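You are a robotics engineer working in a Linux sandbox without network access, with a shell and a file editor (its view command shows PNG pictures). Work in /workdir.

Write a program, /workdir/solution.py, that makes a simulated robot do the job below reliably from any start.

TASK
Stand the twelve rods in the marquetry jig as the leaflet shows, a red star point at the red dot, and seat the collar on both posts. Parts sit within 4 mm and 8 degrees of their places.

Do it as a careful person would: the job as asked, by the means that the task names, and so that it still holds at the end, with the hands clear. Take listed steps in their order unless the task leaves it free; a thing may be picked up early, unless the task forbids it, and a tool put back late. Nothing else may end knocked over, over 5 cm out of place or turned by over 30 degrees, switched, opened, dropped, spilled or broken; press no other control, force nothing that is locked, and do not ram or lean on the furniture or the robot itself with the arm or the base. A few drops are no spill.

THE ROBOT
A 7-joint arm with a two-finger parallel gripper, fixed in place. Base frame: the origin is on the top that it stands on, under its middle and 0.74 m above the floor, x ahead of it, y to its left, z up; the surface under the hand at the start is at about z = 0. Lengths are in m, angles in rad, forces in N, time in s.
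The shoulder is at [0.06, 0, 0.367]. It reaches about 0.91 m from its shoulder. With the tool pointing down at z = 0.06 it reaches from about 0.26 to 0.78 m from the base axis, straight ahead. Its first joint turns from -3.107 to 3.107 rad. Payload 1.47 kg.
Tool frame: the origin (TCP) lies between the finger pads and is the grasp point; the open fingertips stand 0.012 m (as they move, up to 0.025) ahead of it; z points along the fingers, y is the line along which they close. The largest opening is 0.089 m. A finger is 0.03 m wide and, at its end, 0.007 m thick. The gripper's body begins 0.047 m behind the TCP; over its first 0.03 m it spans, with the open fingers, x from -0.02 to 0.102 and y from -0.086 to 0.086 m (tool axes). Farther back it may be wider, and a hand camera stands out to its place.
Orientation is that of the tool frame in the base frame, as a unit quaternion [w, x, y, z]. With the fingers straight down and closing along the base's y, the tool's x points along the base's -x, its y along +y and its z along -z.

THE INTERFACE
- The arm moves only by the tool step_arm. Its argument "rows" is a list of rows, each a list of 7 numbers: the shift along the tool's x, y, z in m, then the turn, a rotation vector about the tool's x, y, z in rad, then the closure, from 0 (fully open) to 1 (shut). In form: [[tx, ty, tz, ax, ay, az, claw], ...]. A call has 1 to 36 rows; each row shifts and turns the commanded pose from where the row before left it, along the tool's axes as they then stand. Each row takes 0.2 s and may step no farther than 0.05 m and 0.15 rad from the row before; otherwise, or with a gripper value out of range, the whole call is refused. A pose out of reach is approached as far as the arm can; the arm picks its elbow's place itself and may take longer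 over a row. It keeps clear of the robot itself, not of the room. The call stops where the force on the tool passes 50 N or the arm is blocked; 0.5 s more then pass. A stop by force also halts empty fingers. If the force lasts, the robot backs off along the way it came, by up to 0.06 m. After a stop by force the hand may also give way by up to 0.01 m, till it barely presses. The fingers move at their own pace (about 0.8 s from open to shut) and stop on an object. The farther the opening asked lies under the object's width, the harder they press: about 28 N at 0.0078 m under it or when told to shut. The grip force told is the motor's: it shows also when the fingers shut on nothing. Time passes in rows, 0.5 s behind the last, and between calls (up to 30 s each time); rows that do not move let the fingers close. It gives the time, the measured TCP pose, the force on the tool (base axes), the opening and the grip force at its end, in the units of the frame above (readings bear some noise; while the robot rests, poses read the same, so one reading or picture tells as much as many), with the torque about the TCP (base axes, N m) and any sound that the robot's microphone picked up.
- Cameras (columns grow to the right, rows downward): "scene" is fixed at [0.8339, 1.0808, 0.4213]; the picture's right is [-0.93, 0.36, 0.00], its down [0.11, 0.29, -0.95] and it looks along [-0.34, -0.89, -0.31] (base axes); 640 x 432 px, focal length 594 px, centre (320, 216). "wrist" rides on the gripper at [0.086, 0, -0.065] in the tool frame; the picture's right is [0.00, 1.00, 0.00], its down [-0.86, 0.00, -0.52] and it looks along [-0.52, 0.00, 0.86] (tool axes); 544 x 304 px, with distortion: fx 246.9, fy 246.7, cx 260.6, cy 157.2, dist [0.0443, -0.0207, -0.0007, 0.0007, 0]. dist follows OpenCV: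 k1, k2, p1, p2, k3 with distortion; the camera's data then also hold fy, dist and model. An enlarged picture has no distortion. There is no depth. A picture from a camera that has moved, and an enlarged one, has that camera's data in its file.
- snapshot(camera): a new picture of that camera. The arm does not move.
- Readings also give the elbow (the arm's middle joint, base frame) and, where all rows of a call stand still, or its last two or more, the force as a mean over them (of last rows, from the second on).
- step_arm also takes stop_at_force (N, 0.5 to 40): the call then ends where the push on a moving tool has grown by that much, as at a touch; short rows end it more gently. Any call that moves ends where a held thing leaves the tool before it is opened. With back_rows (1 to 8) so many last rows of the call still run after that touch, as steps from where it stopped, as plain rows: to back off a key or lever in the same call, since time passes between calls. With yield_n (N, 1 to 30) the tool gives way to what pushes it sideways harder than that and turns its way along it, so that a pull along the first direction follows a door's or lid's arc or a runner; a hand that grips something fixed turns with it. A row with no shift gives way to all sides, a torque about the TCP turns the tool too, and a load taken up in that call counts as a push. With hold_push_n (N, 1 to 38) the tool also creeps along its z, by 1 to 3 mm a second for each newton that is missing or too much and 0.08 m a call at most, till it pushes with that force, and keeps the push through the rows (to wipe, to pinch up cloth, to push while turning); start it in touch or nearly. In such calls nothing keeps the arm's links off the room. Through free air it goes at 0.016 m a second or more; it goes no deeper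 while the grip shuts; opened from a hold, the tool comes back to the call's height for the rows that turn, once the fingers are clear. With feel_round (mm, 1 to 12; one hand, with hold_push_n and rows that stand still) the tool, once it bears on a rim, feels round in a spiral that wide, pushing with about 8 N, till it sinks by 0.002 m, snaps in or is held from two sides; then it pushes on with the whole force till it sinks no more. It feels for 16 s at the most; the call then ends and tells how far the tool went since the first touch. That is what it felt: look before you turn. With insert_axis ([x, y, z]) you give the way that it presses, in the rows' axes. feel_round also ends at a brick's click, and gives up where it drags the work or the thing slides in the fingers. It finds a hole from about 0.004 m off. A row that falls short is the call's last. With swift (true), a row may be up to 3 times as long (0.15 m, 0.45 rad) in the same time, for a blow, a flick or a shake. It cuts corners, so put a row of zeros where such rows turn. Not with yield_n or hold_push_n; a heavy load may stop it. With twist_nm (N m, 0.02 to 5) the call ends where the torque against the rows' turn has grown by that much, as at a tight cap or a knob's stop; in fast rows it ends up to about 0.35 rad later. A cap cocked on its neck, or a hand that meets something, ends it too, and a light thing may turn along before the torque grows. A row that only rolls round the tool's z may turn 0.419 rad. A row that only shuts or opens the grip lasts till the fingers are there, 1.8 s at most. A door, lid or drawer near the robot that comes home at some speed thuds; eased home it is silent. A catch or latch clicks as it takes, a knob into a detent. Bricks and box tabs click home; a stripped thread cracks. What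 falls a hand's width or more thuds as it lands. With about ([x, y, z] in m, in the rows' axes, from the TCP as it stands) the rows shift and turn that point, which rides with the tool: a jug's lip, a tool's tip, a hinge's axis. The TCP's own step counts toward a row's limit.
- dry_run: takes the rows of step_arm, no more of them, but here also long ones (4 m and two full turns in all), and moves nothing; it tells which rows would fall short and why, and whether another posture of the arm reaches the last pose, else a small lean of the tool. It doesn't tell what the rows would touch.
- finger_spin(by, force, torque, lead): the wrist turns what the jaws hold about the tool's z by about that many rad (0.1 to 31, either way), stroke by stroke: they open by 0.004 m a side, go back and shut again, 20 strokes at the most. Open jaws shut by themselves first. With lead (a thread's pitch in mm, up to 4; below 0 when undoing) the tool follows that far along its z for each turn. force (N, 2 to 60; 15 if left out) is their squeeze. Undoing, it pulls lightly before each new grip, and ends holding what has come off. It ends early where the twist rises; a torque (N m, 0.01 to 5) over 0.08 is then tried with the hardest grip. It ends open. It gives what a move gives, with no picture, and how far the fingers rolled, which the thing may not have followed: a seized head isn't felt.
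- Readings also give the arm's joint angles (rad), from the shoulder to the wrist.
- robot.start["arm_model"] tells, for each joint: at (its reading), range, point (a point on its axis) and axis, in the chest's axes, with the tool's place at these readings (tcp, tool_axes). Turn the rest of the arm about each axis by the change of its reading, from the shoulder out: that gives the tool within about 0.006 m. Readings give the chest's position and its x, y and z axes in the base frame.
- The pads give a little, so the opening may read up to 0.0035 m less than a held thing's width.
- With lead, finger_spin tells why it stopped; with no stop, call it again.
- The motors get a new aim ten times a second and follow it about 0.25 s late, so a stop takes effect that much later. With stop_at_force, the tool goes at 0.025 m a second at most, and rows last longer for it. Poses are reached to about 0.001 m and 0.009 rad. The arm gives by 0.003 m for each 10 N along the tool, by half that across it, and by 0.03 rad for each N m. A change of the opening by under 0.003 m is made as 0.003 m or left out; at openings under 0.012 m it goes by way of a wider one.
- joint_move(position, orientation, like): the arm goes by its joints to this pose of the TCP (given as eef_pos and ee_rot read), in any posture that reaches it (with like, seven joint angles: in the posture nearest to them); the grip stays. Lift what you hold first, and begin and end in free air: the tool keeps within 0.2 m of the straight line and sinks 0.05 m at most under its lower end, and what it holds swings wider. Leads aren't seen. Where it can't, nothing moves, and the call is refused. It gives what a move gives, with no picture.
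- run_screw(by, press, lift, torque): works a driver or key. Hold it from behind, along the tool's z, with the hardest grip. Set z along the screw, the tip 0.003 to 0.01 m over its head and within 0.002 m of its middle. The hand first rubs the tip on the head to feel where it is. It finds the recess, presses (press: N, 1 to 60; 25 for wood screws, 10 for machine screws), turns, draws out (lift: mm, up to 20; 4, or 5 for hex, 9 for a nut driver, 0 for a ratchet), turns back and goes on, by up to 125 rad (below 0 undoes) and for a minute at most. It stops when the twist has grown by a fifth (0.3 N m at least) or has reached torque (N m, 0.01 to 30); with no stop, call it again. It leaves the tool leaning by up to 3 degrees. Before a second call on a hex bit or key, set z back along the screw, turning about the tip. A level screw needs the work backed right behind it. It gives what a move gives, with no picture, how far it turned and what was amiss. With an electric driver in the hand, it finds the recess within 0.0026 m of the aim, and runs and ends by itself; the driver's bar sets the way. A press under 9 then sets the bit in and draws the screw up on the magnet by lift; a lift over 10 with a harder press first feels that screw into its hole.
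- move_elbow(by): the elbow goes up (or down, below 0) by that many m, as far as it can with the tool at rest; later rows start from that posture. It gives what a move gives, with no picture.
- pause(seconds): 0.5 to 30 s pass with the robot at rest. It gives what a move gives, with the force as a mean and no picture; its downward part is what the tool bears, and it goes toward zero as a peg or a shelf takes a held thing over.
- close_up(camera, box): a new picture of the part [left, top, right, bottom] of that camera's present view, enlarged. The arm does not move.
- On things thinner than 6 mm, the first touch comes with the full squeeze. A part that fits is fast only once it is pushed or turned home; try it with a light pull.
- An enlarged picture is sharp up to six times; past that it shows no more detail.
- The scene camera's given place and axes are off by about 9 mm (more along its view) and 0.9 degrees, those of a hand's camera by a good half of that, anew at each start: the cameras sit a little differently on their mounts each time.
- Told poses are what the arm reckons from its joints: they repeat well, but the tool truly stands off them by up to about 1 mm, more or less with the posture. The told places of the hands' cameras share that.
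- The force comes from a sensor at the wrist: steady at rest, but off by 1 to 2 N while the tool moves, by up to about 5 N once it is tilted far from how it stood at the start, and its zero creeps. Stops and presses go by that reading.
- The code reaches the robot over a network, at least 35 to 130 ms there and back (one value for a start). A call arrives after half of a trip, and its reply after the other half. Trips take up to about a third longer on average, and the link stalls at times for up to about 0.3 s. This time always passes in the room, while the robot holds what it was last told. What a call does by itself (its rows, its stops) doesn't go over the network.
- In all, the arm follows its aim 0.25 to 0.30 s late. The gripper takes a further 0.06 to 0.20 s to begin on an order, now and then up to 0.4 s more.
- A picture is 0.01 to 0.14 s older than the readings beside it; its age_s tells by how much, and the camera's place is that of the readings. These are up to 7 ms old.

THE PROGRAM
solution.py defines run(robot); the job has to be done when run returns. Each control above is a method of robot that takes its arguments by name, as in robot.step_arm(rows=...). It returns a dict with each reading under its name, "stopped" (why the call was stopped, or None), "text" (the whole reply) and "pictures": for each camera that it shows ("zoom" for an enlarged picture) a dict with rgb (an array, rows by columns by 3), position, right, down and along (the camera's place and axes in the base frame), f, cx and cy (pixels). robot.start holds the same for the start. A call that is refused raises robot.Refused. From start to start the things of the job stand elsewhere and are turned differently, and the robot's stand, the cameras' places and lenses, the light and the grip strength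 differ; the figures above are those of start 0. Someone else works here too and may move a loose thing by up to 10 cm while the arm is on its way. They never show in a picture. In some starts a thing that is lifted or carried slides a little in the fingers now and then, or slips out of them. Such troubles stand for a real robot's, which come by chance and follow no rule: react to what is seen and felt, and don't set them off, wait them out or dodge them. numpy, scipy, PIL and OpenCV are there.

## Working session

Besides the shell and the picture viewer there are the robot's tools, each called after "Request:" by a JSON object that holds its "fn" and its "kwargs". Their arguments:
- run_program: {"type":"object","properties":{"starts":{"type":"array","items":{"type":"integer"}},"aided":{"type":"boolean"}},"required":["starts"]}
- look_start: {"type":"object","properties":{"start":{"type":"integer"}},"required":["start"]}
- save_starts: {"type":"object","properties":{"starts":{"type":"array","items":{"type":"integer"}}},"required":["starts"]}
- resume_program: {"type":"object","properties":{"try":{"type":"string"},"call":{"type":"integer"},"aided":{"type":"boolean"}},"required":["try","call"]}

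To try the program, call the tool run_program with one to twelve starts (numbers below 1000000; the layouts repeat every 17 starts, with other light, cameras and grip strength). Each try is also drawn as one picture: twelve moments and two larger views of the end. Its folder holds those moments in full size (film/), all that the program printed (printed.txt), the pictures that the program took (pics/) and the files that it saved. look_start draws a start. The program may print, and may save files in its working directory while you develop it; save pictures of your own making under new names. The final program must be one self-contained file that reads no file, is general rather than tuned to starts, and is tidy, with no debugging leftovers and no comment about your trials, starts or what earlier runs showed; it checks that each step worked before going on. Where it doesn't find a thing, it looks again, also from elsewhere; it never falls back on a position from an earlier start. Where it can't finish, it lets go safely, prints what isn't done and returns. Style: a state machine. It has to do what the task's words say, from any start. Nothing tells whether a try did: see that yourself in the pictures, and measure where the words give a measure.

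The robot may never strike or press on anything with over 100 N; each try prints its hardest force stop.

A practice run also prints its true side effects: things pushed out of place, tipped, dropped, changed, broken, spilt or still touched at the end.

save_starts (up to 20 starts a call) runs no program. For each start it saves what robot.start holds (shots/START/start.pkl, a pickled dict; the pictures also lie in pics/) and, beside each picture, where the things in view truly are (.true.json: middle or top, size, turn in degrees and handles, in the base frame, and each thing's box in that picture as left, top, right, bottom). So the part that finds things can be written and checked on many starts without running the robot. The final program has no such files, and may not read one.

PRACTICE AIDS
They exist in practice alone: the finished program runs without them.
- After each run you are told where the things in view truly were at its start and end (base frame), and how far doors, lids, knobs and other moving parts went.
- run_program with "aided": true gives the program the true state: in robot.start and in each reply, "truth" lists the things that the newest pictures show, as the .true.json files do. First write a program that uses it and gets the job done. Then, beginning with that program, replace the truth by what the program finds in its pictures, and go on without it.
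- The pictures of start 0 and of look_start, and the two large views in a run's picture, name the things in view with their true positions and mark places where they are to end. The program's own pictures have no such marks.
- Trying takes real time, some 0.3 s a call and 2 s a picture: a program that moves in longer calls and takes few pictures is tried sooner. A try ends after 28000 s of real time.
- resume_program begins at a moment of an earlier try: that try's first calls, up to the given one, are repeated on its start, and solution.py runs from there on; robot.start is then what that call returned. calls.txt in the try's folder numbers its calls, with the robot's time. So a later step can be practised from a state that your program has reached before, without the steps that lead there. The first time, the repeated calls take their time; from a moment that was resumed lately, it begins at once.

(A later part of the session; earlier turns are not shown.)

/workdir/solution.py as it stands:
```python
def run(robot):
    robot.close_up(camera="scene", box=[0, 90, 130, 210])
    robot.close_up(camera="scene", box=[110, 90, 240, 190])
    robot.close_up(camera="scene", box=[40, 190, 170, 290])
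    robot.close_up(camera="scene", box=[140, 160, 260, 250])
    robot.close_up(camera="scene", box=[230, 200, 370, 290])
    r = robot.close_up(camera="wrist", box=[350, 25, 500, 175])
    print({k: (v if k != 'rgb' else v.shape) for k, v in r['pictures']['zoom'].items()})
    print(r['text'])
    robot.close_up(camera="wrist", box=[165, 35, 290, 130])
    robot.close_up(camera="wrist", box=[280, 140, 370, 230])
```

View /workdir/dev/z.png

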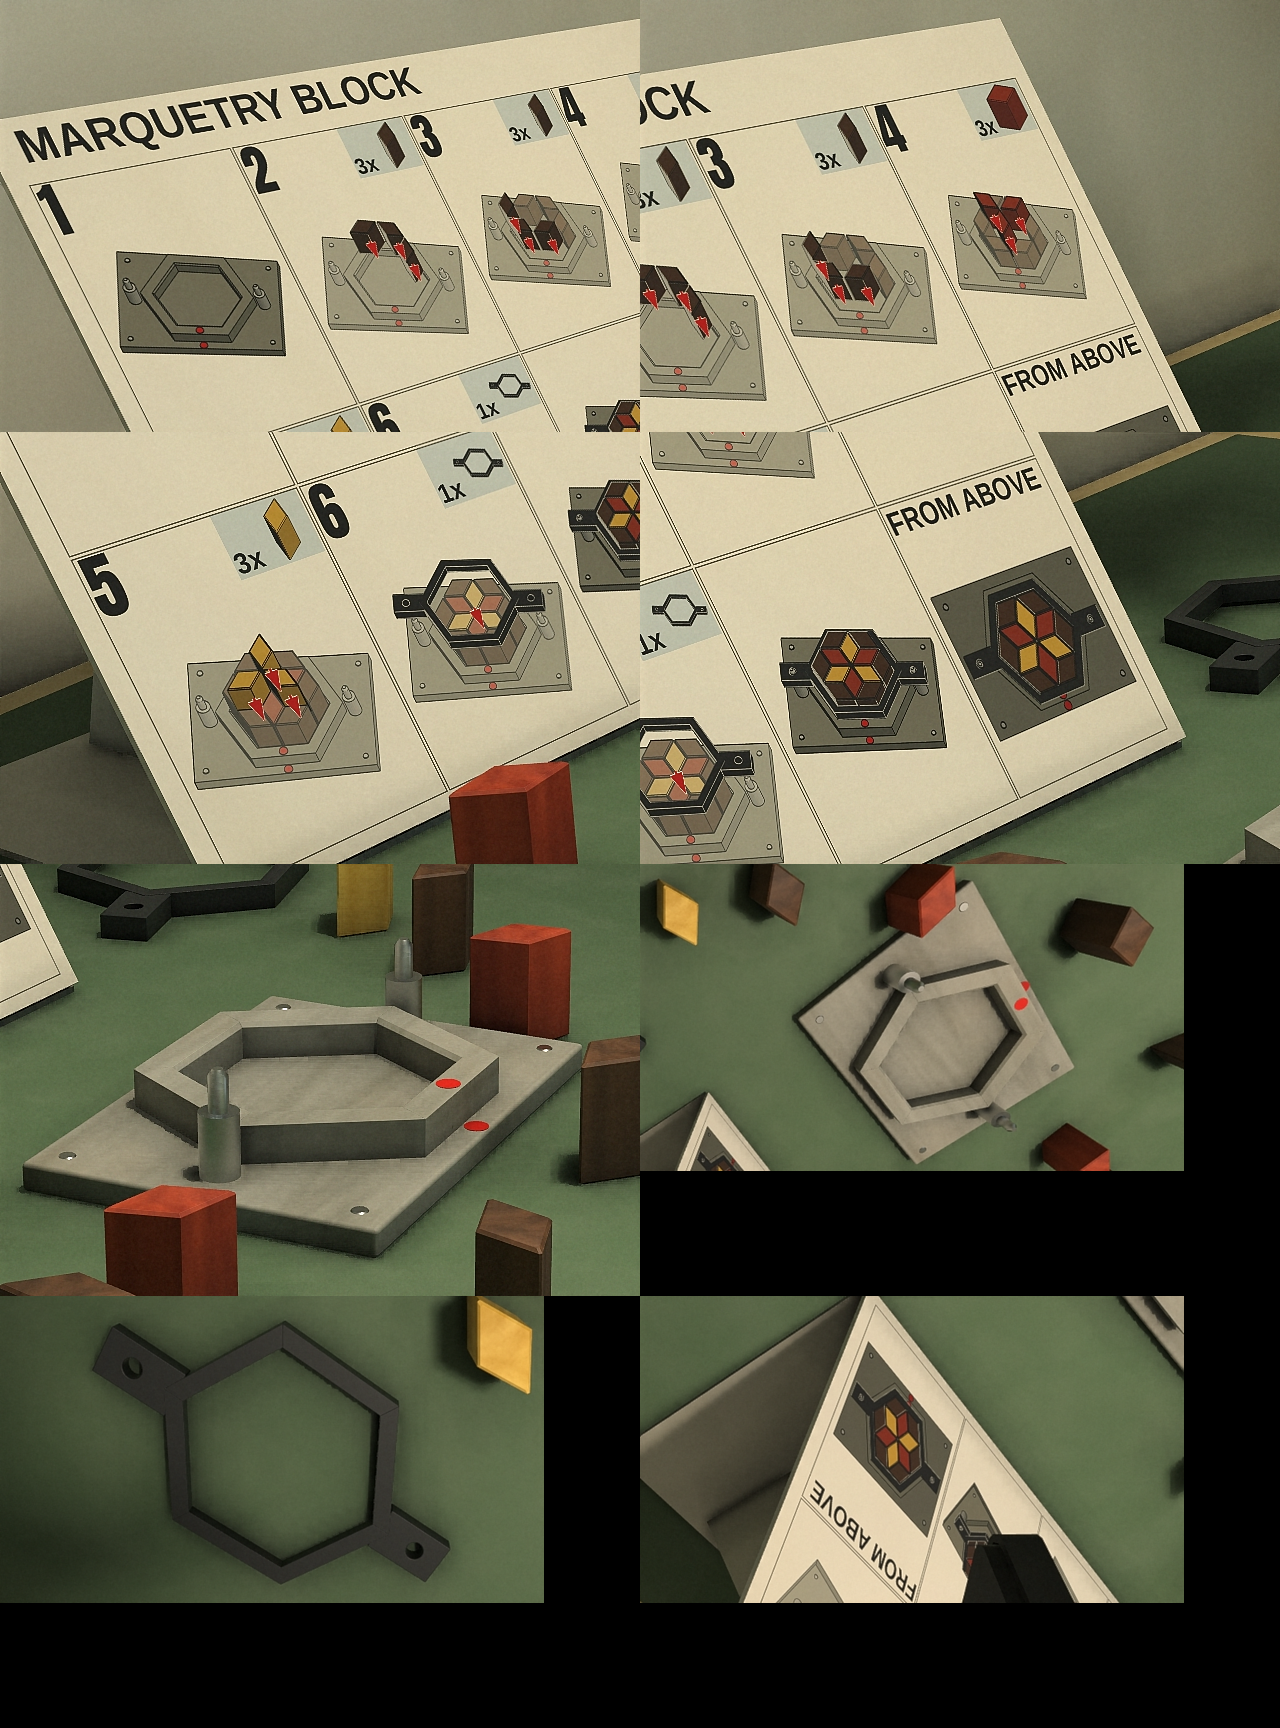

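View /workdir/runs/002_start0/film.png

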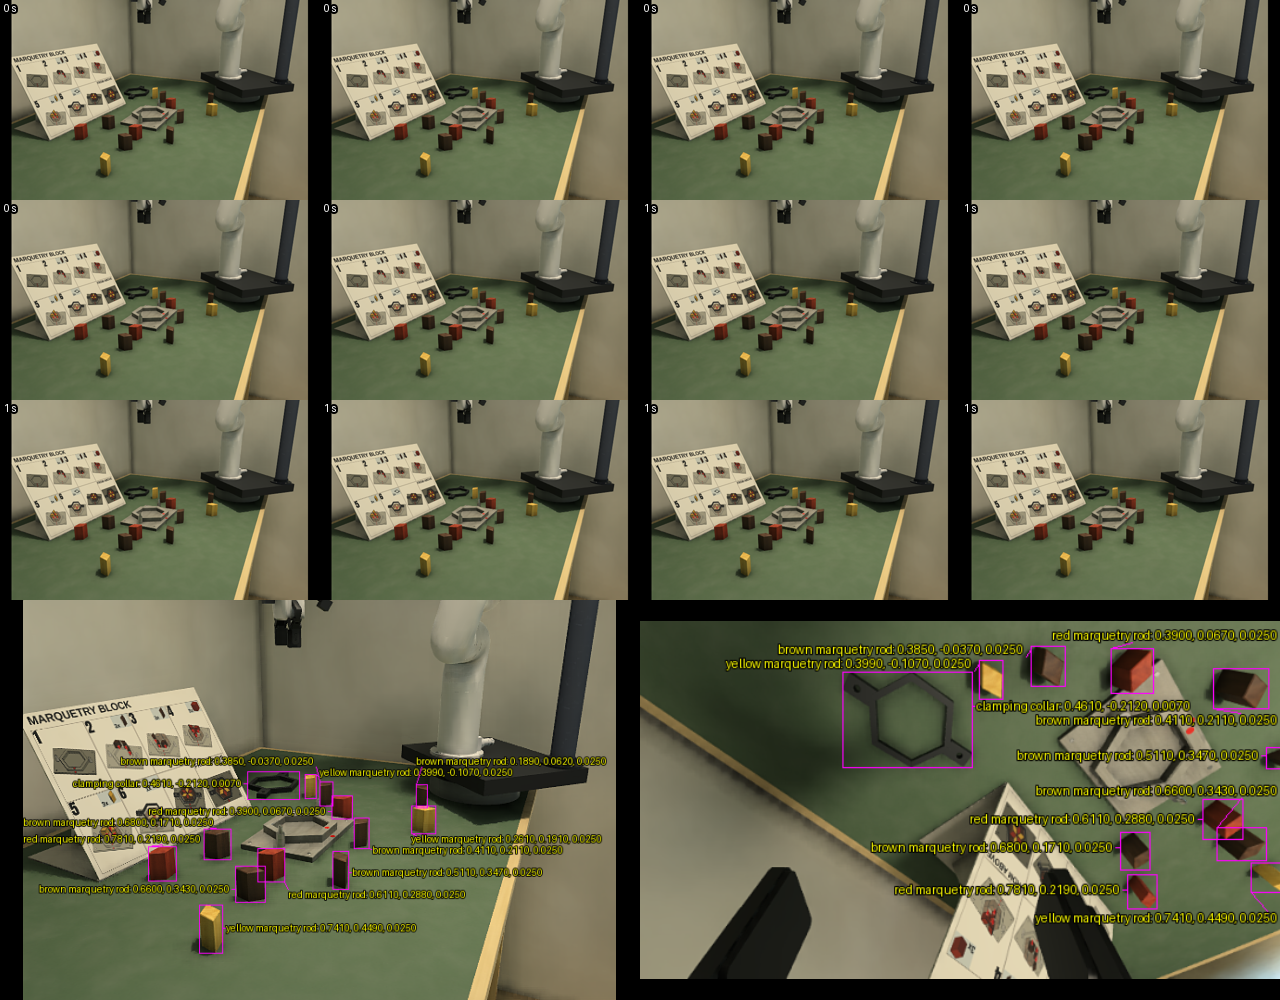

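```bash
cd /workdir
cat > dev/lib0.py <<'E'
import pickle, time
import numpy as np
from scipy.spatial.transform import Rotation as Rot

CAM_P = np.array([0.086, 0, -0.065])
def q2R(q): return Rot.from_quat([q[1], q[2], q[3], q[0]]).as_matrix()
def R2q(R):
    x, y, z, w = Rot.from_matrix(R).as_quat(); return [float(w), float(x), float(y), float(z)]
def down(yaw, pitch=0.0, roll=0.0):
    c, s = np.cos(yaw), np.sin(yaw)
    R = np.array([[-c, -s, 0], [-s, c, 0], [0, 0, -1.0]])
    return R @ Rot.from_rotvec([0, pitch, 0]).as_matrix() @ Rot.from_rotvec([roll, 0, 0]).as_matrix()
class Arm:
    def __init__(s, robot):
        s.robot = robot; s.last = robot.start; s.claw = 0.0; s.log = []
    @property
    def p(s): return np.array(s.last['eef_pos'])
    @property
    def R(s): return q2R(s.last['ee_rot'])
    def rows(s, p, R, step=0.04, turn=0.14, p0=None, R0=None):
        p0 = s.p if p0 is None else p0; R0 = s.R if R0 is None else R0
        rv = Rot.from_matrix(R0.T @ R).as_rotvec()
        n = max(1, int(np.ceil(max(np.linalg.norm(p - p0) / step, np.linalg.norm(rv) / turn))))
        out = []
        for i in range(n):
            Ri = R0 @ Rot.from_rotvec(rv * i / n).as_matrix()
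            out.append([*map(float, Ri.T @ (p - p0) / n), *map(float, rv / n), s.claw])
        return out
    def go(s, p, R, step=0.04, turn=0.14, **k):
        p = np.array(p, float)
        rows = s.rows(p, R, step, turn)
        for i in range(0, len(rows), 36):
            t = time.time()
            s.last = s.robot.step_arm(rows=rows[i:i + 36], **k)
            print('go', np.round(p, 4), 'err mm', np.round((s.p - p) * 1e3, 2), 'rot', np.round(Rot.from_matrix(R.T @ s.R).as_rotvec(), 4), s.last['stopped'], 'F', s.last['contact_force'], 't', s.last['time'], 'real', round(time.time() - t, 1), 'q', s.last['joint angles'])
        return s.last
    def zoom(s, P, half, tag=''):
        C = s.p + s.R @ CAM_P
        ax = s.R @ np.array([[0, 1, 0], [-0.856, 0, -0.517], [-0.517, 0, 0.856]]).T
        v = ax.T @ (np.array(P) - C)
        u, w = 260.6 + 246.9 * v[0] / v[2], 157.2 + 246.9 * v[1] / v[2]
        h = min(246.9 * half / v[2], 151); wd = h * 544 / 307
        u = np.clip(u, wd, 544 - wd); w = np.clip(w, h, 304 - h)
        return s.box([u - wd, w - h, u + wd, w + h], tag)
    def box(s, box, tag='', camera='wrist'):
        t = time.time()
        r = s.robot.close_up(camera=camera, box=[int(round(b)) for b in box])
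        s.log.append(dict(tag=tag, pic=r['pictures']['zoom'], p=s.p, R=s.R, last={k: v for k, v in s.last.items() if k != 'pictures'}, truth=r.get('truth')))
        print('zoom', tag, [int(round(b)) for b in box], r['text'], round(time.time() - t, 1))
        return r
    def snap(s, tag='', camera='wrist'):
        r = s.robot.snapshot(camera=camera)
        s.log.append(dict(tag=tag, pic=r['pictures'][camera], p=s.p, R=s.R, last={k: v for k, v in s.last.items() if k != 'pictures'}, truth=r.get('truth')))
        return r
    def save(s):
        pickle.dump(s.log, open('log.pkl', 'wb'))
E
cat > dev/e1.py <<'E'
def run(robot):
    a = Arm(robot)
    J = np.array([0.52, 0.145, 0.015])
    r = a.go([0.42, 0.10, 0.34], down(0))
    print(r['text']); print(list(r.keys()), list(r['pictures'].keys()))
    r = a.snap('top'); print(list(r.keys()), r['text'])
    def view(T, yaw, d, pitch=0.0, half=0.09, tag=''):
        R = down(yaw, pitch)
        along = R @ np.array([-0.517, 0, 0.856])
        p = T - along * d - R @ CAM_P
        a.go(p, R)
        a.zoom(T, half, tag)
    view(J, 0.0, 0.25, tag='jig')
    a.snap('jigfull')
    view(J, 0.7, 0.20, tag='jig')
    view(J, 1.5, 0.22, tag='jig')
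    view(J, 2.3, 0.25, tag='jig')
    view(J, 1.0, 0.25, pitch=0.5, tag='jig')
    view(J, 0.0, 0.30, pitch=0.54, tag='jig')
    view(J, -0.8, 0.32, tag='jig')
    view(J, -0.3, 0.20, pitch=-0.25, tag='jig')
    C = np.array([0.461, -0.212, 0.007])
    a.go([0.40, 0.0, 0.25], down(-0.3))
    view(C, -0.5, 0.22, tag='collar')
    view(C, 0.3, 0.25, pitch=0.3, tag='collar')
    view(C, -1.3, 0.22, tag='collar')
    Y = np.array([0.399, -0.107, 0.04])
    view(Y, -1.0, 0.16, half=0.035, tag='rod')
    view(Y, 0.0, 0.16, half=0.035, pitch=0.54, tag='rod')
    view(Y, 0.6, 0.16, half=0.035, tag='rod')
    a.go([0.33, 0.0, 0.35], down(1.5))
    a.go([0.30, 0.0, 0.35], down(3.0))
    a.snap('stand')
    a.snap('scene', 'scene')
    print(robot.dry_run(rows=a.rows(np.array([0.741, 0.449, 0.06]), a.R, 4, 4)))
    a.save()
E
cat dev/lib0.py dev/e1.py > solution.py
```

```text
(no output)
```

Request:
{"fn": "run_program", "kwargs": {"starts": [0], "aided": true}}

```text
start 0: the program ran to its end; ended at 37 s after 37 calls; force stops 0; side effects: none; picture: runs/003_start0/film.png
truly, at the start (base frame, m): red marquetry rod middle [0.611, 0.288, 0.025], turned 178.0 degrees; yellow marquetry rod middle [0.261, 0.191, 0.025], turned 151.0 degrees; red marquetry rod middle [0.781, 0.219, 0.025], turned -160.0 degrees; yellow marquetry rod middle [0.741, 0.449, 0.025], turned -90.0 degrees; red marquetry rod middle [0.39, 0.067, 0.025], turned -8.0 degrees; yellow marquetry rod middle [0.399, -0.107, 0.025], turned -146.0 degrees; brown marquetry rod middle [0.511, 0.347, 0.025], turned -91.0 degrees; brown marquetry rod middle [0.68, 0.171, 0.025], turned 169.0 degrees; brown marquetry rod middle [0.66, 0.343, 0.025], turned -31.0 degrees; brown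 marquetry rod middle [0.411, 0.211, 0.025], turned -150.0 degrees; brown marquetry rod middle [0.189, 0.062, 0.025], turned -92.0 degrees; brown marquetry rod middle [0.385, -0.037, 0.025], turned -150.0 degrees; clamping collar middle [0.461, -0.212, 0.007], turned -124.0 degrees
truly, at the end (base frame, m): red marquetry rod middle [0.611, 0.288, 0.025], turned 178.0 degrees; yellow marquetry rod middle [0.261, 0.191, 0.025], turned 151.0 degrees; red marquetry rod middle [0.781, 0.219, 0.025], turned -160.0 degrees; yellow marquetry rod middle [0.741, 0.449, 0.025], turned -90.0 degrees; red marquetry rod middle [0.39, 0.067, 0.025], turned -8.0 degrees; yellow marquetry rod middle [0.399, -0.107, 0.025], turned -146.0 degrees; brown marquetry rod middle [0.511, 0.347, 0.025], turned -91.0 degrees; brown marquetry rod middle [0.68, 0.171, 0.025], turned 169.0 degrees; brown marquetry rod middle [0.66, 0.343, 0.025], turned -31.0 degrees; brown marquetry rod middle [0.411, 0.211, 0.025], turned -150.0 degrees; brown marquetry rod middle [0.189, 0.062, 0.025], turned -92.0 degrees; brown marquetry rod middle [0.385, -0.037, 0.025], turned -150.0 degrees; clamping collar middle [0.461, -0.212, 0.007], turned -124.0 degrees
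 -0.2, -0.3] t 34.1 real 0.8 q [-1.384, -1.351, 0.808, 2.498, 0.815, 1.808, 0.726]
go [0.3  0.   0.35] err mm [0.5 0.9 0. ] rot [-0.0021 -0.0019 -0.0095] None F [0.3, -0.4, -0.1] t 36.9 real 1.2 q [-1.229, -1.333, 0.726, 2.576, 0.714, 1.763, -0.728]
{'stopped': None, 'text': 'would fall short: row 1 (row 1: the arm is stretched; short by 0.105 m and 0.0 rad; no clear posture reaches the last pose from here)', 'would fall short': 'row 1 (row 1: the arm is stretched; short by 0.105 m and 0.0 rad; no clear posture reaches the last pose from here)', 'truth': [{'name': 'red marquetry rod', 'centre': [0.611, 0.288, 0.025], 'size': [0.045, 0.027, 0.05], 'yaw': 178.0, 'tilt': 0, 'foot_top_z': [0.0, 0.05]}, {'name': 'yellow marquetry rod', 'centre': [0.261, 0.191, 0.025], 'size': [0.045, 0.027, 0.05], 'yaw': 151.0, 'tilt': 0, 'foot_top_z': [0.0, 0.05]}, {'name': 'red marquetry rod', 'centre': [0.781, 0.219, 0.025], 'size': [0.045, 0.027, 0.05], 'yaw': -160.0, 'tilt': 0, 'foot_top_z': [0.0, 0.05]}, {'name': 'yellow marquetry rod', 'centre': [0.741, 0.449, 0.025], 'size': [0.045, 0.027, 0.05], 'yaw': -90.0, 'tilt': 0, 'foot_top_z': [0.0, 0.05]}, {'name': 'red marquetry rod', 'centre': [0.39, 0.067, 0.025], 'size': [0.045, 0.027, 0.05], 'yaw': -8.0, 'tilt': 0, 'foot_top_z': [0.0, 0.05]}, {'name': 'yellow marquetry rod', 'centre': [0.399, -0.107, 0.025], 'size': [0.045, 0.027, 0.05], 'yaw': -146.0, 'tilt': 0, 'foot_top_z': [0.0, 0.05]}, {'name': 'brown marquetry rod', 'centre': [0.511, 0.347, 0.025], 'size': [0.045, 0.027, 0.05], 'yaw': -91.0, 'tilt': 0, 'foot_top_z': [0.0, 0.05]}, {'name': 'brown marquetry rod', 'centre': [0.68, 0.171, 0.025], 'size': [0.045, 0.027, 0.05], 'yaw': 169.0, 'tilt': 0, 'foot_top_z': [0.0, 0.05]}, {'name': 'brown marquetry rod', 'centre': [0.66, 0.343, 0.025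], 'size': [0.045, 0.027, 0.05], 'yaw': -31.0, 'tilt': 0, 'foot_top_z': [0.0, 0.05]}, {'name': 'brown marquetry rod', 'centre': [0.411, 0.211, 0.025], 'size': [0.045, 0.027, 0.05], 'yaw': -150.0, 'tilt': 0, 'foot_top_z': [0.0, 0.05]}, {'name': 'brown marquetry rod', 'centre': [0.189, 0.062, 0.025], 'size': [0.045, 0.027, 0.05], 'yaw': -92.0, 'tilt': 0, 'foot_top_z': [0.0, 0.05]}, {'name': 'brown marquetry rod', 'centre': [0.385, -0.037, 0.025], 'size': [0.045, 0.027, 0.05], 'yaw': -150.0, 'tilt': 0, 'foot_top_z': [0.0, 0.05]}, {'name': 'clamping collar', 'centre': [0.461, -0.212, 0.007], 'size': [0.2, 0.116, 0.013], 'yaw': -124.0, 'tilt': 0, 'foot_top_z': [0.0, 0.013]}], 'pictures': {}}
```

```bash
cd /workdir; cut -c1-330 runs/003_start0/printed.txt | head -60; ls runs/003_start0 runs/003_start0/pics | head -30 | tr '\n' ' '; python3 -c "
import pickle,cv2,numpy as np
L=pickle.load(open('runs/003_start0/log.pkl','rb'))
ims=[cv2.copyMakeBorder(l['pic']['rgb'][:307,:544,::-1],0,max(0,307-l['pic']['rgb'].shape[0]),0,0,0) for l in L[:18]]
for i,im in enumerate(ims): cv2.putText(im,str(i),(5,25),0,0.9,(0,0,255),2)
cv2.imwrite('dev/z.png',np.vstack([np.hstack(ims[i:i+3]) for i in range(0,18,3)]))
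"
```

```text
go [0.42 0.1  0.34] err mm [-0.1 -0.2  0. ] rot [ 0.002  0.    -0.002] None F [0.1, -0.3, 0.0] t 2.1 real 0.9 q [-0.777, -0.565, 0.892, 2.314, 0.454, 1.241, 3.012]
time: 2.1
eef_pos: [0.4199, 0.0998, 0.34]
ee_rot: [0.0, -0.001, 1.0, -0.001]
contact_force: [0.1, -0.3, 0.0]
torque: [0.04, 0.02, 0.0]
finger_gap: 0.0889
finger_force: 0.0
joint angles: [-0.777, -0.565, 0.892, 2.314, 0.454, 1.241, 3.012]
elbow: [-0.004, 0.1199, 0.632]
joints allow a turn about the tool's z of: [0.698, -6.283]
chest position: [-0.0, -0.0001, 0.3671]
chest axes: [[1.0, 0.0001, 0.0], [-0.0001, 1.0, 0.0], [0.0, 0.0, 1.0]]
['stopped', 'text', 'time', 'eef_pos', 'ee_rot', 'contact_force', 'torque', 'finger_gap', 'finger_force', 'joint angles', 'elbow', "joints allow a turn about the tool's z of", 'chest position', 'chest axes', 'truth', 'pictures'] []
['stopped', 'text', 'taken', 'truth', 'pictures'] taken
go [0.4768 0.145  0.164 ] err mm [ 0.65  0.4  -0.2 ] rot [ 0.002  0.004 -0.004] None F [0.0, -0.1, -0.1] t 3.8 real 0.7 q [-1.524, -0.696, 1.817, 2.272, 0.906, 0.911, 2.836]
zoom jig [103, 68, 418, 246] 1.73 times; it has an f, cx and cy of its own 0.4
go [0.5067 0.1338 0.1212] err mm [-0.19 -0.09  0.3 ] rot [-0.0038 -0.0014  0.004 ] None F [0.2, -0.1, 0.3] t 5.5 real 0.7 q [-1.812, -0.689, 2.091, 2.196, 0.901, 0.787, 2.115]
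zoom jig [64, 46, 457, 268] 1.39 times; it has an f, cx and cy of its own 0.7
go [0.518  0.1173 0.1383] err mm [-0.44  0.27  0.58] rot [ 0.0056 -0.003  -0.0043] None F [0.0, -0.2, -0.5] t 7.3 real 0.8 q [-1.93, -0.565, 2.168, 2.194, 0.723, 0.738, 1.381]
zoom jig [82, 55, 440, 257] 1.53 times; it has an f, cx and cy of its own 0.5
go [0.5488 0.1127 0.164 ] err mm [ 0.58 -0.55 -0.1 ] rot [-0.0037  0.0016  0.0034] None F [0.2, -0.1, 0.5] t 9.2 real 0.8 q [-2.094, -0.52, 2.276, 2.079, 0.557, 0.792, 0.684]
zoom jig [103, 69, 418, 247] 1.73 times; it has an f, cx and cy of its own 0.4
go [0.5381 0.1732 0.1665] err mm [ 0.01  0.73 -0.79] rot [0.0037 0.0049 0.0062] None F [-0.2, 0.2, 0.3] t 11.8 real 1.0 q [-1.915, -1.033, 2.053, 1.553, 0.529, 1.442, 2.199]
zoom jig [103, 68, 419, 246] 1.73 times; it has an f, cx and cy of its own 0.5
go [0.5593 0.145  0.215 ] err mm [ 0.06 -1.    1.06] rot [-0.0052 -0.0015 -0.0035] None F [-0.4, 0.2, -0.1] t 14.1 real 0.9 q [-2.295, -1.061, 2.025, 1.239, 0.822, 1.895, 2.925]
zoom jig [130, 83, 391, 231] 2.08 times; it has an f, cx and cy of its own 0.4
go [0.4647 0.202  0.2239] err mm [ 45.05 -27.09  -3.92] rot [ 0.0977  0.2414 -0.3833] None F [0.3, 0.0, 0.3] t 15.7 real 0.7 q [-1.873, -1.744, 1.152, 1.784, 1.587, 2.264, 3.058]
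zoom jig [120, 85, 379, 232] 2.10 times; it has an f, cx and cy of its own 0.4
go [0.4788 0.1577 0.1136] err mm [-0.79 -0.95 -0.39] rot [-0.0002  0.013   0.0095] None F [-0.2, -0.5, 0.0] t 17.2 real 0.6 q [-1.237, -1.777, 1.602, 2.367, 1.775, 1.461, 2.995]
zoom jig [66, 49, 459, 270] 1.40 times; it has an f, cx and cy of its own 0.6
go [0.4  0.   0.25] err mm [0.3 0.5 1.3] rot [-0.0009 -0.0059 -0.0049] None F [0.1, -0.1, -0.1] t 19.2 real 0.8 q [-1.541, -1.466, 1.173, 2.492, 1.19, 1.717, 2.494]
go [ 0.4367 -0.1987  0.1303] err mm [-0.26 -0.8   0.38] rot [0.0044 0.0009 0.0011] None F [-0.3, -0.2, 0.0] t 21.2 real 0.8 q [-2.236, -1.445, 1.587, 2.286, 1.482, 1.473, 2.265]
zoom collar [83, 56, 441, 258] 1.53 times; it has an f, cx and cy of its own 0.4
go [ 0.4636 -0.2112  0.1621] err mm [ 0.21  0.7  -0.03] rot [-0.0029  0.      0.0012] None F [-0.3, 0.1, 0.2] t 23.3 real 0.8 q [-2.356, -1.426, 1.571, 1.967, 1.138, 1.546, 1.676]
zoom collar [102, 68, 417, 246] 1.73 times; it has an f, cx and cy of its own 0.6
go [ 0.4536 -0.1853  0.1303] err mm [ 0.62 -1.23  0.98] rot [ 0.0064  0.0052 -0.0546] None F [0.2, -0.1, 0.0] t 26.3 real 1.3 q [-2.225, -1.56, 1.543, 2.244, 1.541, 1.592, 3.06]
zoom collar [81, 55, 438, 257] 1.53 times; it has an f, cx and cy of its own 0.4
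go [ 0.4008 -0.1098  0.112 ] err mm [-1.27 -0.04 -0.56] rot [-0.001  -0.0018 -0.0011] None F [0.1, -0.3, -0.1] t 27.7 real 0.5 q [-1.869, -1.58, 1.599, 2.531, 1.6, 1.56, 2.885]
zoom rod [166, 104, 358, 212] 2.85 times; it has an f, cx and cy of its own 0.4
go [ 0.4388 -0.107   0.1   ] err mm [ 0.99 -0.1   0.07] rot [-0.0014  0.0067 -0.0025] None F [-0.1, 0.4, 0.3] t 30.2 real 1.0 q [-2.234, -1.543, 1.676, 1.897, 1.121, 1.765, 2.131]
zoom rod [165, 102, 356, 210] 2.85 times; it has an f, cx and cy of its own 0.6
go [ 0.4017 -0.1051  0.112 ] err mm [-0.21 -0.45  0.54] rot [ 0.0075 -0.004   0.0008] None F [-0.1, -0.1, -0.2] t 32.1 real 0.8 q [-1.859, -1.443, 1.62, 2.531, 1.543, 1.433, 1.299]
zoom rod [166, 103, 357, 211] 2.85 times; it has an f, cx and cy of its own 0.4
go [0.33 0.   0.35] err mm [ 0.7 -0.6  0. ] rot [-0.0002 -0.0057  0.007 ] None F [0.3, -0.2, -0.3] t 34.1 real 0.8 q [-1.384, -1.351, 0.808, 2.498, 0.815, 1.808, 0.726]
go [0.3  0.   0.35] err mm [0.5 0.9 0. ] rot [-0.0021 -0.0019 -0.0095] None F [0.3, -0.4, -0.1] t 36.9 real 1.2 q [-1.229, -1.333, 0.726, 2.576, 0.714, 1.763, -0.728]
{'stopped': None, 'text': 'would fall short: row 1 (row 1: the arm is stretched; short by 0.105 m and 0.0 rad; no clear posture reaches the last pose from here)', 'would fall short': 'row 1 (row 1: the arm is stretched; short by 0.105 m and 0.0 rad; no clear posture reaches the last pose from here)', 'truth': [{'name': 'red marq
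runs/003_start0: calls.txt film film.png log.pkl pics printed.txt solution.py  runs/003_start0/pics: 000_scene.json 000_scene.png 000_wrist.json 000_wrist.png 002_wrist.json 002_wrist.png 004_zoom.json 004_zoom.png 005_wrist.json 005_wrist.png 008_zoom.json 008_zoom.png 010_zoom.json 010_zoom.png 012_zoom.json 012_zoom.png 015_zoom.json 015_zoom.png 017_zoom.json 017_zoom.png 
```

View /workdir/dev/z.png

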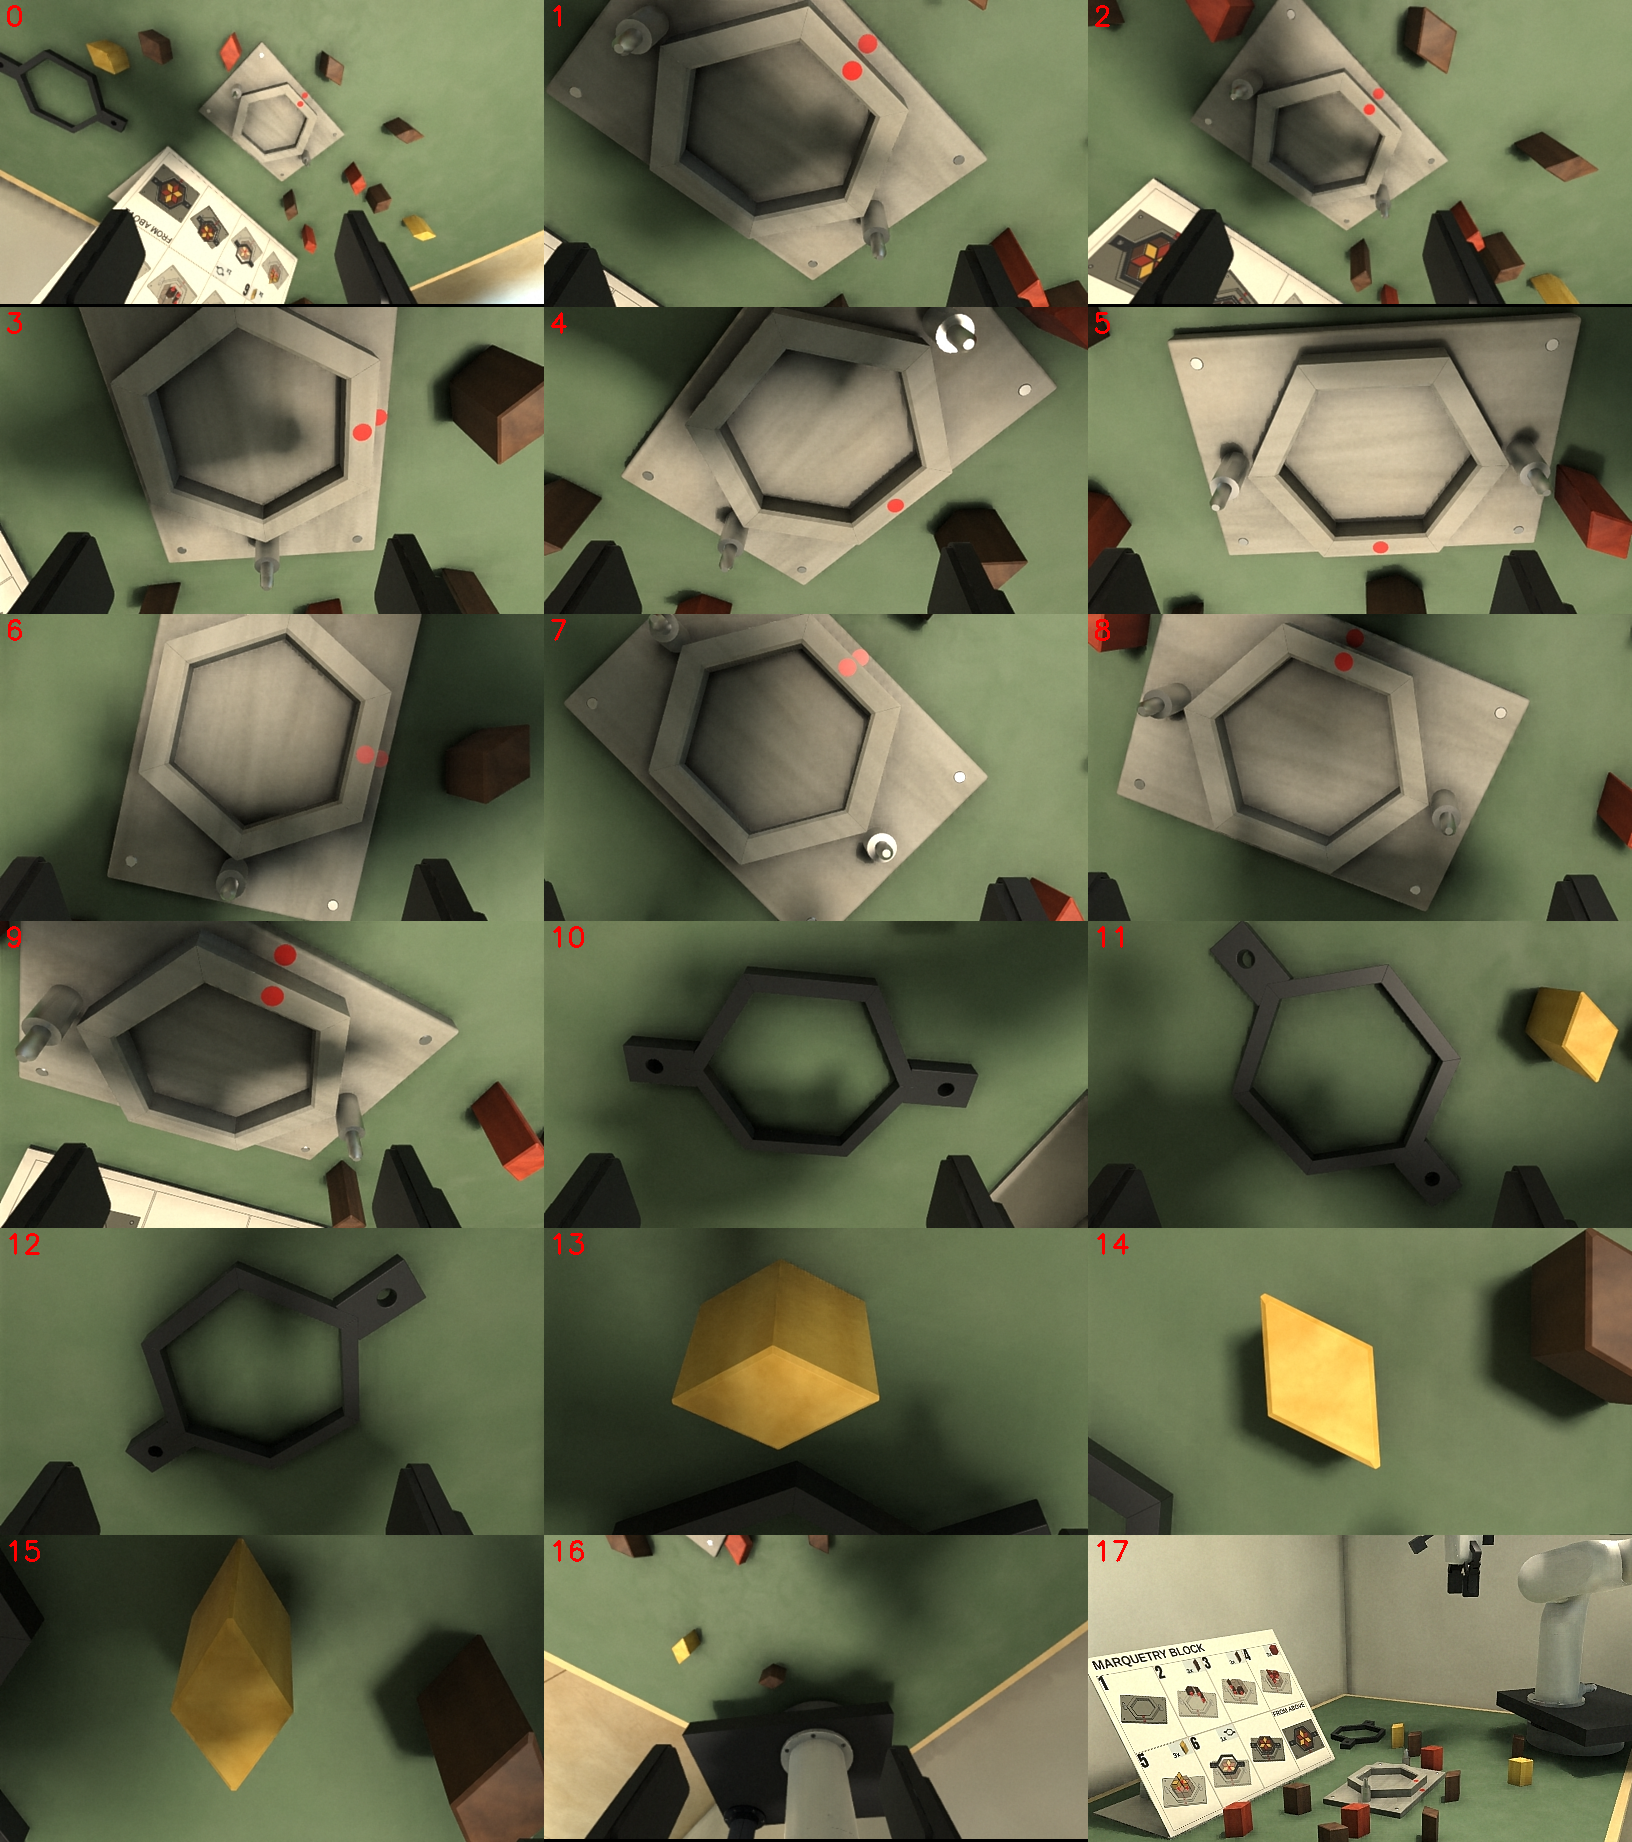

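```bash
cd /workdir; cat > dev/ba0.py <<'E'
import pickle,numpy as np,cv2
from scipy.optimize import least_squares
from scipy.spatial.transform import Rotation as Rot
L=pickle.load(open('runs/003_start0/log.pkl','rb'))
obs={1:dict(wd=(308,70),pd=(323,43),s=[(33,92),(415,159),(268,263)],h=[(146,67),(251,40),(332,117),(301,192),(212,215),(136,163)]),
5:dict(wd=(292,240),s=[(108,56),(464,38),(431,223),(155,234)],h=[(231,83),(346,78),(395,158),(334,226),(249,230),(189,166)],t=[(127,201),(457,186)]),
8:dict(wd=(255,48),pd=(267,23),s=[(412,99),(326,275),(51,170)],h=[(203,36),(305,79),(315,177),(239,232),(148,199),(124,101)]),
9:dict(wd=(272,75),pd=(285,34),s=[(425,119),(305,227),(41,151)],t=[(24,136),(356,237)]),
4:dict(wd=(351,198),s=[(104,169),(481,83),(258,262)],t=[(424,37),(181,259)]),
7:dict(wd=(303,53),s=[(49,89),(415,162)],t=[(342,239)]),
6:dict(wd=(364,140),s=[(131,247),(333,291)])}
def proj(l,P,c):
    p=l['pic'];A=np.array([p['right'],p['down'],p['along']]).T
    C=p['position']+A@c[:3];A=A@Rot.from_rotvec(c[3:6]).as_matrix()
    v=(P-C)@A
    return np.stack([p['cx']+p['f']*v[:,0]/v[:,2],p['cy']+p['f']*v[:,1]/v[:,2]],1)
def model(x):
    X,Y,yaw,zp,zw,ri,d1,d2,sx,sy,px,zt=x[6:]
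    R=Rot.from_rotvec([0,0,yaw]).as_matrix()
    m=dict(wd=[[0,d1,zw]],pd=[[0,d2,zp]],s=[[a*sx,b*sy,zp] for a in(1,-1) for b in (1,-1)],h=[[ri/np.cos(np.pi/6)*np.cos(k*np.pi/3),ri/np.cos(np.pi/6)*np.sin(k*np.pi/3),zw] for k in range(6)],t=[[px,0,zt],[-px,0,zt]])
    return {k:np.array(v)@R.T+[X,Y,0] for k,v in m.items()}
def res(x):
    m=model(x);r=[]
    for i,o in obs.items():
        for k,v in o.items():
            v=np.array(v,float).reshape(-1,2);u=proj(L[i],m[k],x[:6])
            for q in v:
                r+=list(u[np.argmin(np.linalg.norm(u-q,axis=1))]-q)
    return np.array(r)
x0=np.r_[np.zeros(6),0.52,0.14,0.7,0.01,0.024,0.049,0.055,0.068,0.09,0.062,0.085,0.06]
s=least_squares(res,x0,loss='soft_l1',x_scale=0.01)
print(np.round(s.x,4),np.sqrt(np.mean(s.fun**2)))
E
python3 dev/ba0.py
```

```text
[ 0.0093 -0.0016 -0.0043 -0.0129  0.0058 -0.0076  0.5049  0.1309  0.7879
  0.0113  0.0255  0.0499  0.0574  0.0702  0.0928  0.0628  0.0847  0.0538] 1.5058809050786233
```

```bash
cd /workdir; cat > dev/edgeba.py <<'E'
import pickle,numpy as np,cv2,sys
from scipy.optimize import least_squares
from scipy.spatial.transform import Rotation as Rot
from scipy.ndimage import map_coordinates, gaussian_filter
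def cam(l,c,d=None):
    p=l['pic'];A=np.array([p['right'],p['down'],p['along']]).T
    C=p['position']+A@c[:3];A=A@Rot.from_rotvec(c[3:6]).as_matrix()
    if d is not None:
        C=C+d[:3];A=Rot.from_rotvec(d[3:]).as_matrix()@A
    return C,A,p['f'],p['cx'],p['cy']
def proj(K,P):
    v=(P-K[0])@K[1]
    return np.stack([K[3]+K[2]*v[:,0]/v[:,2],K[4]+K[2]*v[:,1]/v[:,2]],1)
def prism(poly,z0,z1):
    poly=np.array(poly);e=np.roll(poly,-1,0)-poly
    n=np.c_[e[:,1],-e[:,0]];n/=np.linalg.norm(n,axis=1)[:,None]
    n*=np.sign(((poly-poly.mean(0))*n).sum(1))[:,None]
    return np.vstack([np.c_[n,np.zeros(len(n)),(n*poly).sum(1)],[0,0,1,z1],[0,0,-1,-z0]])
def hidden(P,C,solids,eps=3e-4):
    h=np.zeros(len(P),bool);D=C-P
    for S in solids:
        num=S[:,3]-eps-P@S[:,:3].T;den=D@S[:,:3].T
        t=num/np.where(abs(den)<1e-12,1e-12,den)
        lo=np.where(den<0,t,0).max(1).clip(0);hi=np.where(den>=0,t,1).min(1)
        h|=lo<hi
    return h
def hexa(ap): return np.array([[np.cos(k*np.pi/3),np.sin(k*np.pi/3)] for k in range(6)])*ap/np.cos(np.pi/6)
def loop(poly,z,n=12,m=0.1):
    P=[];T=[]
    for a,b in zip(poly,np.roll(poly,-1,0)):
        for t in np.linspace(m,1-m,n):
            P.append([*(a+(b-a)*t),z]);T.append([*(b-a)/np.linalg.norm(b-a),0])
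    return np.array(P),np.array(T)
def seg(a,b,n=8,m=0.1):
    a=np.array(a,float);b=np.array(b,float)
    return a+np.linspace(m,1-m,n)[:,None]*(b-a),np.tile((b-a)/np.linalg.norm(b-a),(n,1))
def circ(x,y,z,r,n=12):
    a=np.arange(n)*2*np.pi/n
    return np.c_[x+r*np.cos(a),y+r*np.sin(a),np.full(n,z)],np.c_[-np.sin(a),np.cos(a),np.zeros(n)]
def ngon(x,y,r,n=12): return circ(x,y,0,r,n)[0][:,:2]
def ring(ai,ao,z0,z1):
    i,o=hexa(ai),hexa(ao)
    return [prism([i[k],o[k],o[(k+1)%6],i[(k+1)%6]],z0,z1) for k in range(6)]
def search(img,u,n,w):
    s=np.arange(-w-1,w+1.01,0.5);t=np.c_[-n[:,1],n[:,0]]
    prof=0
    for k in(-2,-1,0,1,2):
        q=u[:,None]+s[None,:,None]*n[:,None]+k*t[:,None]
        prof=prof+np.stack([map_coordinates(img[...,c],[q[...,1],q[...,0]],order=1,mode='nearest') for c in range(3)],-1)/5
    g=np.linalg.norm(prof[:,2:]-prof[:,:-2],axis=2);s=s[1:-1]
    i=g[:,1:-1].argmax(1)+1;r=np.arange(len(u))
    a,b,c=g[r,i-1],g[r,i],g[r,i+1]
    ok=(b>=a)&(b>=c)
    return s[i]+0.25*(a-c)/np.minimum(a-2*b+c,-1e-6),b*ok
def fit(L,idx,model,x0,free,ws=(5,3,2,2,2),pv=(0.0004,0.0008),thr=4,out='dev/z.png',off=0.0):
    names=list(x0);x=dict(x0);D={i:np.zeros(6) for i in idx}
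    imgs={i:gaussian_filter(L[i]['pic']['rgb'].astype(float),(0.6,0.6,0)) for i in idx}
    def cv(x): return np.array([x[k] for k in('cx','cy','cz','rx','ry','rz')])
    def world(x):
        parts,sol=model(x);R=Rot.from_rotvec([0,0,x['yaw']]).as_matrix();o=np.array([x['X'],x['Y'],x['Z']])
        return np.vstack([p[0] for p in parts.values()]),np.vstack([p[1] for p in parts.values()]),sol,R,o,np.concatenate([[k]*len(p[0]) for k,p in parts.items()])
    for w in ws:
        P,T,sol,R,o,lab=world(x);M=[]
        for i in idx:
            K=cam(L[i],cv(x),D[i]);u=proj(K,P@R.T+o)+off;t=proj(K,(P+1e-4*T)@R.T+o)+off-u;t/=np.linalg.norm(t,axis=1)[:,None];n=np.c_[t[:,1],-t[:,0]]
            H,W=imgs[i].shape[:2]
            v=~hidden(P,R.T@(K[0]-o),sol)&(u[:,0]>4)&(u[:,0]<W-5)&(u[:,1]>4)&(u[:,1]<H-5)
            j=np.flatnonzero(v);s,g=search(imgs[i],u[j],n[j],w);k=g>thr
            M.append((j[k],u[j[k]]+s[k,None]*n[j[k]],n[j[k]]))
        def res(v):
            y=dict(x);y.update(zip(free,v));P,T,sol,R,o,_=world(y);Pw=P@R.T+o;d=v[len(free):].reshape(-1,6)
            return np.concatenate([((proj(cam(L[i],cv(y),d[a]),Pw[j])+off-q)*n).sum(1) for a,(i,(j,q,n)) in enumerate(zip(idx,M))]+[(d/np.repeat(pv,3)).ravel()*0.4])
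        s=least_squares(res,np.r_[[x[k] for k in free],np.concatenate([D[i] for i in idx])],loss='cauchy',f_scale=0.5,x_scale=0.001,max_nfev=25)
        x.update(zip(free,s.x));D={i:s.x[len(free)+6*a:][:6] for a,i in enumerate(idx)}
        print(w,'median',np.median(abs(s.fun)).round(3),len(s.fun))
    print({k:round(x[k]*(1 if k=='yaw' else 1e3),3 if k=='yaw' else 2) for k in free})
    labs=np.concatenate([lab[j] for j,_,_ in M]);f=s.fun[:len(labs)]
    print({k:(int((labs==k).sum()),round(float(np.median(f[labs==k])),2),round(float(np.median(abs(f[labs==k]))),2)) for k in set(labs)})
    for i in idx: print(i,np.round(D[i]*1e3,2))
    P,T,sol,R,o,lab=world(x);ims=[]
    for i in idx:
        K=cam(L[i],cv(x),D[i]);u=proj(K,P@R.T+o)+off;v=~hidden(P,R.T@(K[0]-o),sol)
        im=cv2.resize(((L[i]['pic']['rgb'][...,::-1]/255.)**0.7*255).astype(np.uint8),None,fx=2,fy=2,interpolation=cv2.INTER_CUBIC)
        for q in u[v]: cv2.circle(im,(int(round(q[0]*2+.5)),int(round(q[1]*2+.5))),1,(255,0,0),-1)
        ims.append(im)
    return x,ims
E
cat > dev/fitjig.py <<'E'
import sys;sys.path.insert(0,'dev')
from edgeba import *
L=pickle.load(open('runs/003_start0/log.pkl','rb'))
x0=dict(cx=.0093,cy=-.0016,cz=-.0043,rx=-.0129,ry=.0058,rz=-.0076,X=.5049,Y=.1309,Z=0,yaw=.7879,zp=.0113,zw=.0255,ai=.0499,ao=.064,d1=.0574,d2=.0702,rd=.0045,sx=.0928,sy=.0628,rs=.003,px=.0847,lx=.105,ly=.075,zs=.038,rp=.008,zf=.0113)
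def model(x):
    g=type('g',(),x);rect=np.array([[1,1],[-1,1],[-1,-1],[1,-1]])*[g.lx,g.ly]
    p=dict(it=loop(hexa(g.ai),g.zw),ib=loop(hexa(g.ai),g.zf),ot=loop(hexa(g.ao),g.zw),pl=loop(rect,g.zp,16),d1=circ(0,g.d1,g.zw,g.rd),d2=circ(0,g.d2,g.zp,g.rd))
    for a in(1,-1):
        p[f'sh{a}']=circ(a*g.px,0,g.zs,g.rp,16)
        for b in(1,-1): p[f's{a}{b}']=circ(a*g.sx,b*g.sy,g.zp,g.rs)
    sol=ring(g.ai,g.ao,0,g.zw)+[prism(ngon(a*g.px,0,g.rp),0,g.zs) for a in(1,-1)]+[prism(ngon(a*g.px,0,.004),0,.054) for a in(1,-1)]
    return p,sol
x,ims=fit(L,[1,3,4,5,6,7,8,9],model,x0,[k for k in x0 if k!='Z'],ws=(7,5,3,2,2))
cv2.imwrite('dev/z.png',np.vstack([ims[0],ims[3]]))
E
time python3 dev/fitjig.py
```

```text
7 median 0.321 2559
5 median 0.298 2517
3 median 0.25 2421
2 median 0.219 2439
2 median 0.213 2433
{'cx': np.float64(9.9), 'cy': np.float64(-0.45), 'cz': np.float64(-1.91), 'rx': np.float64(-10.06), 'ry': np.float64(4.09), 'rz': np.float64(-3.64), 'X': np.float64(505.33), 'Y': np.float64(131.25), 'yaw': np.float64(0.785), 'zp': np.float64(11.22), 'zw': np.float64(26.17), 'ai': np.float64(48.69), 'ao': np.float64(64.11), 'd1': np.float64(57.64), 'd2': np.float64(69.3), 'rd': np.float64(4.97), 'sx': np.float64(92.24), 'sy': np.float64(62.25), 'rs': np.float64(3.05), 'px': np.float64(83.93), 'lx': np.float64(104.39), 'ly': np.float64(74.67), 'zs': np.float64(37.87), 'rp': np.float64(7.96), 'zf': np.float64(12.1)}
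{np.str_('ot'): (528, 0.09, 0.65), np.str_('sh-1'): (74, 0.03, 0.18), np.str_('it'): (560, -0.06, 0.17), np.str_('s-11'): (24, 0.23, 0.62), np.str_('d1'): (91, -0.03, 0.69), np.str_('s11'): (95, -0.05, 0.46), np.str_('pl'): (355, -0.03, 0.15), np.str_('ib'): (357, 0.03, 0.09), np.str_('s-1-1'): (60, 0.17, 0.54), np.str_('sh1'): (105, -0.04, 0.15), np.str_('d2'): (57, 0.03, 0.43), np.str_('s1-1'): (79, 0.06, 0.4)}
1 [-0.05 -0.09  0.07  1.21 -0.22  0.11]
3 [-0.04 -0.27 -0.01  0.35 -0.01  0.34]
4 [-0.32 -0.35 -0.01  0.64 -1.04 -0.08]
5 [ 0.16  0.23 -0.15  0.83 -1.47 -0.4 ]
6 [ 0.05  0.42 -0.26 -0.11 -0.11  0.16]
7 [-0.09  0.02  0.04  0.81  0.23 -0.27]
8 [-0.03  0.36  0.    0.06  0.16  0.87]
9 [ 0.35 -0.18  0.48  0.88  0.61 -0.92]
real	0m21.964s
user	0m28.353s
sys	0m0.204s
```

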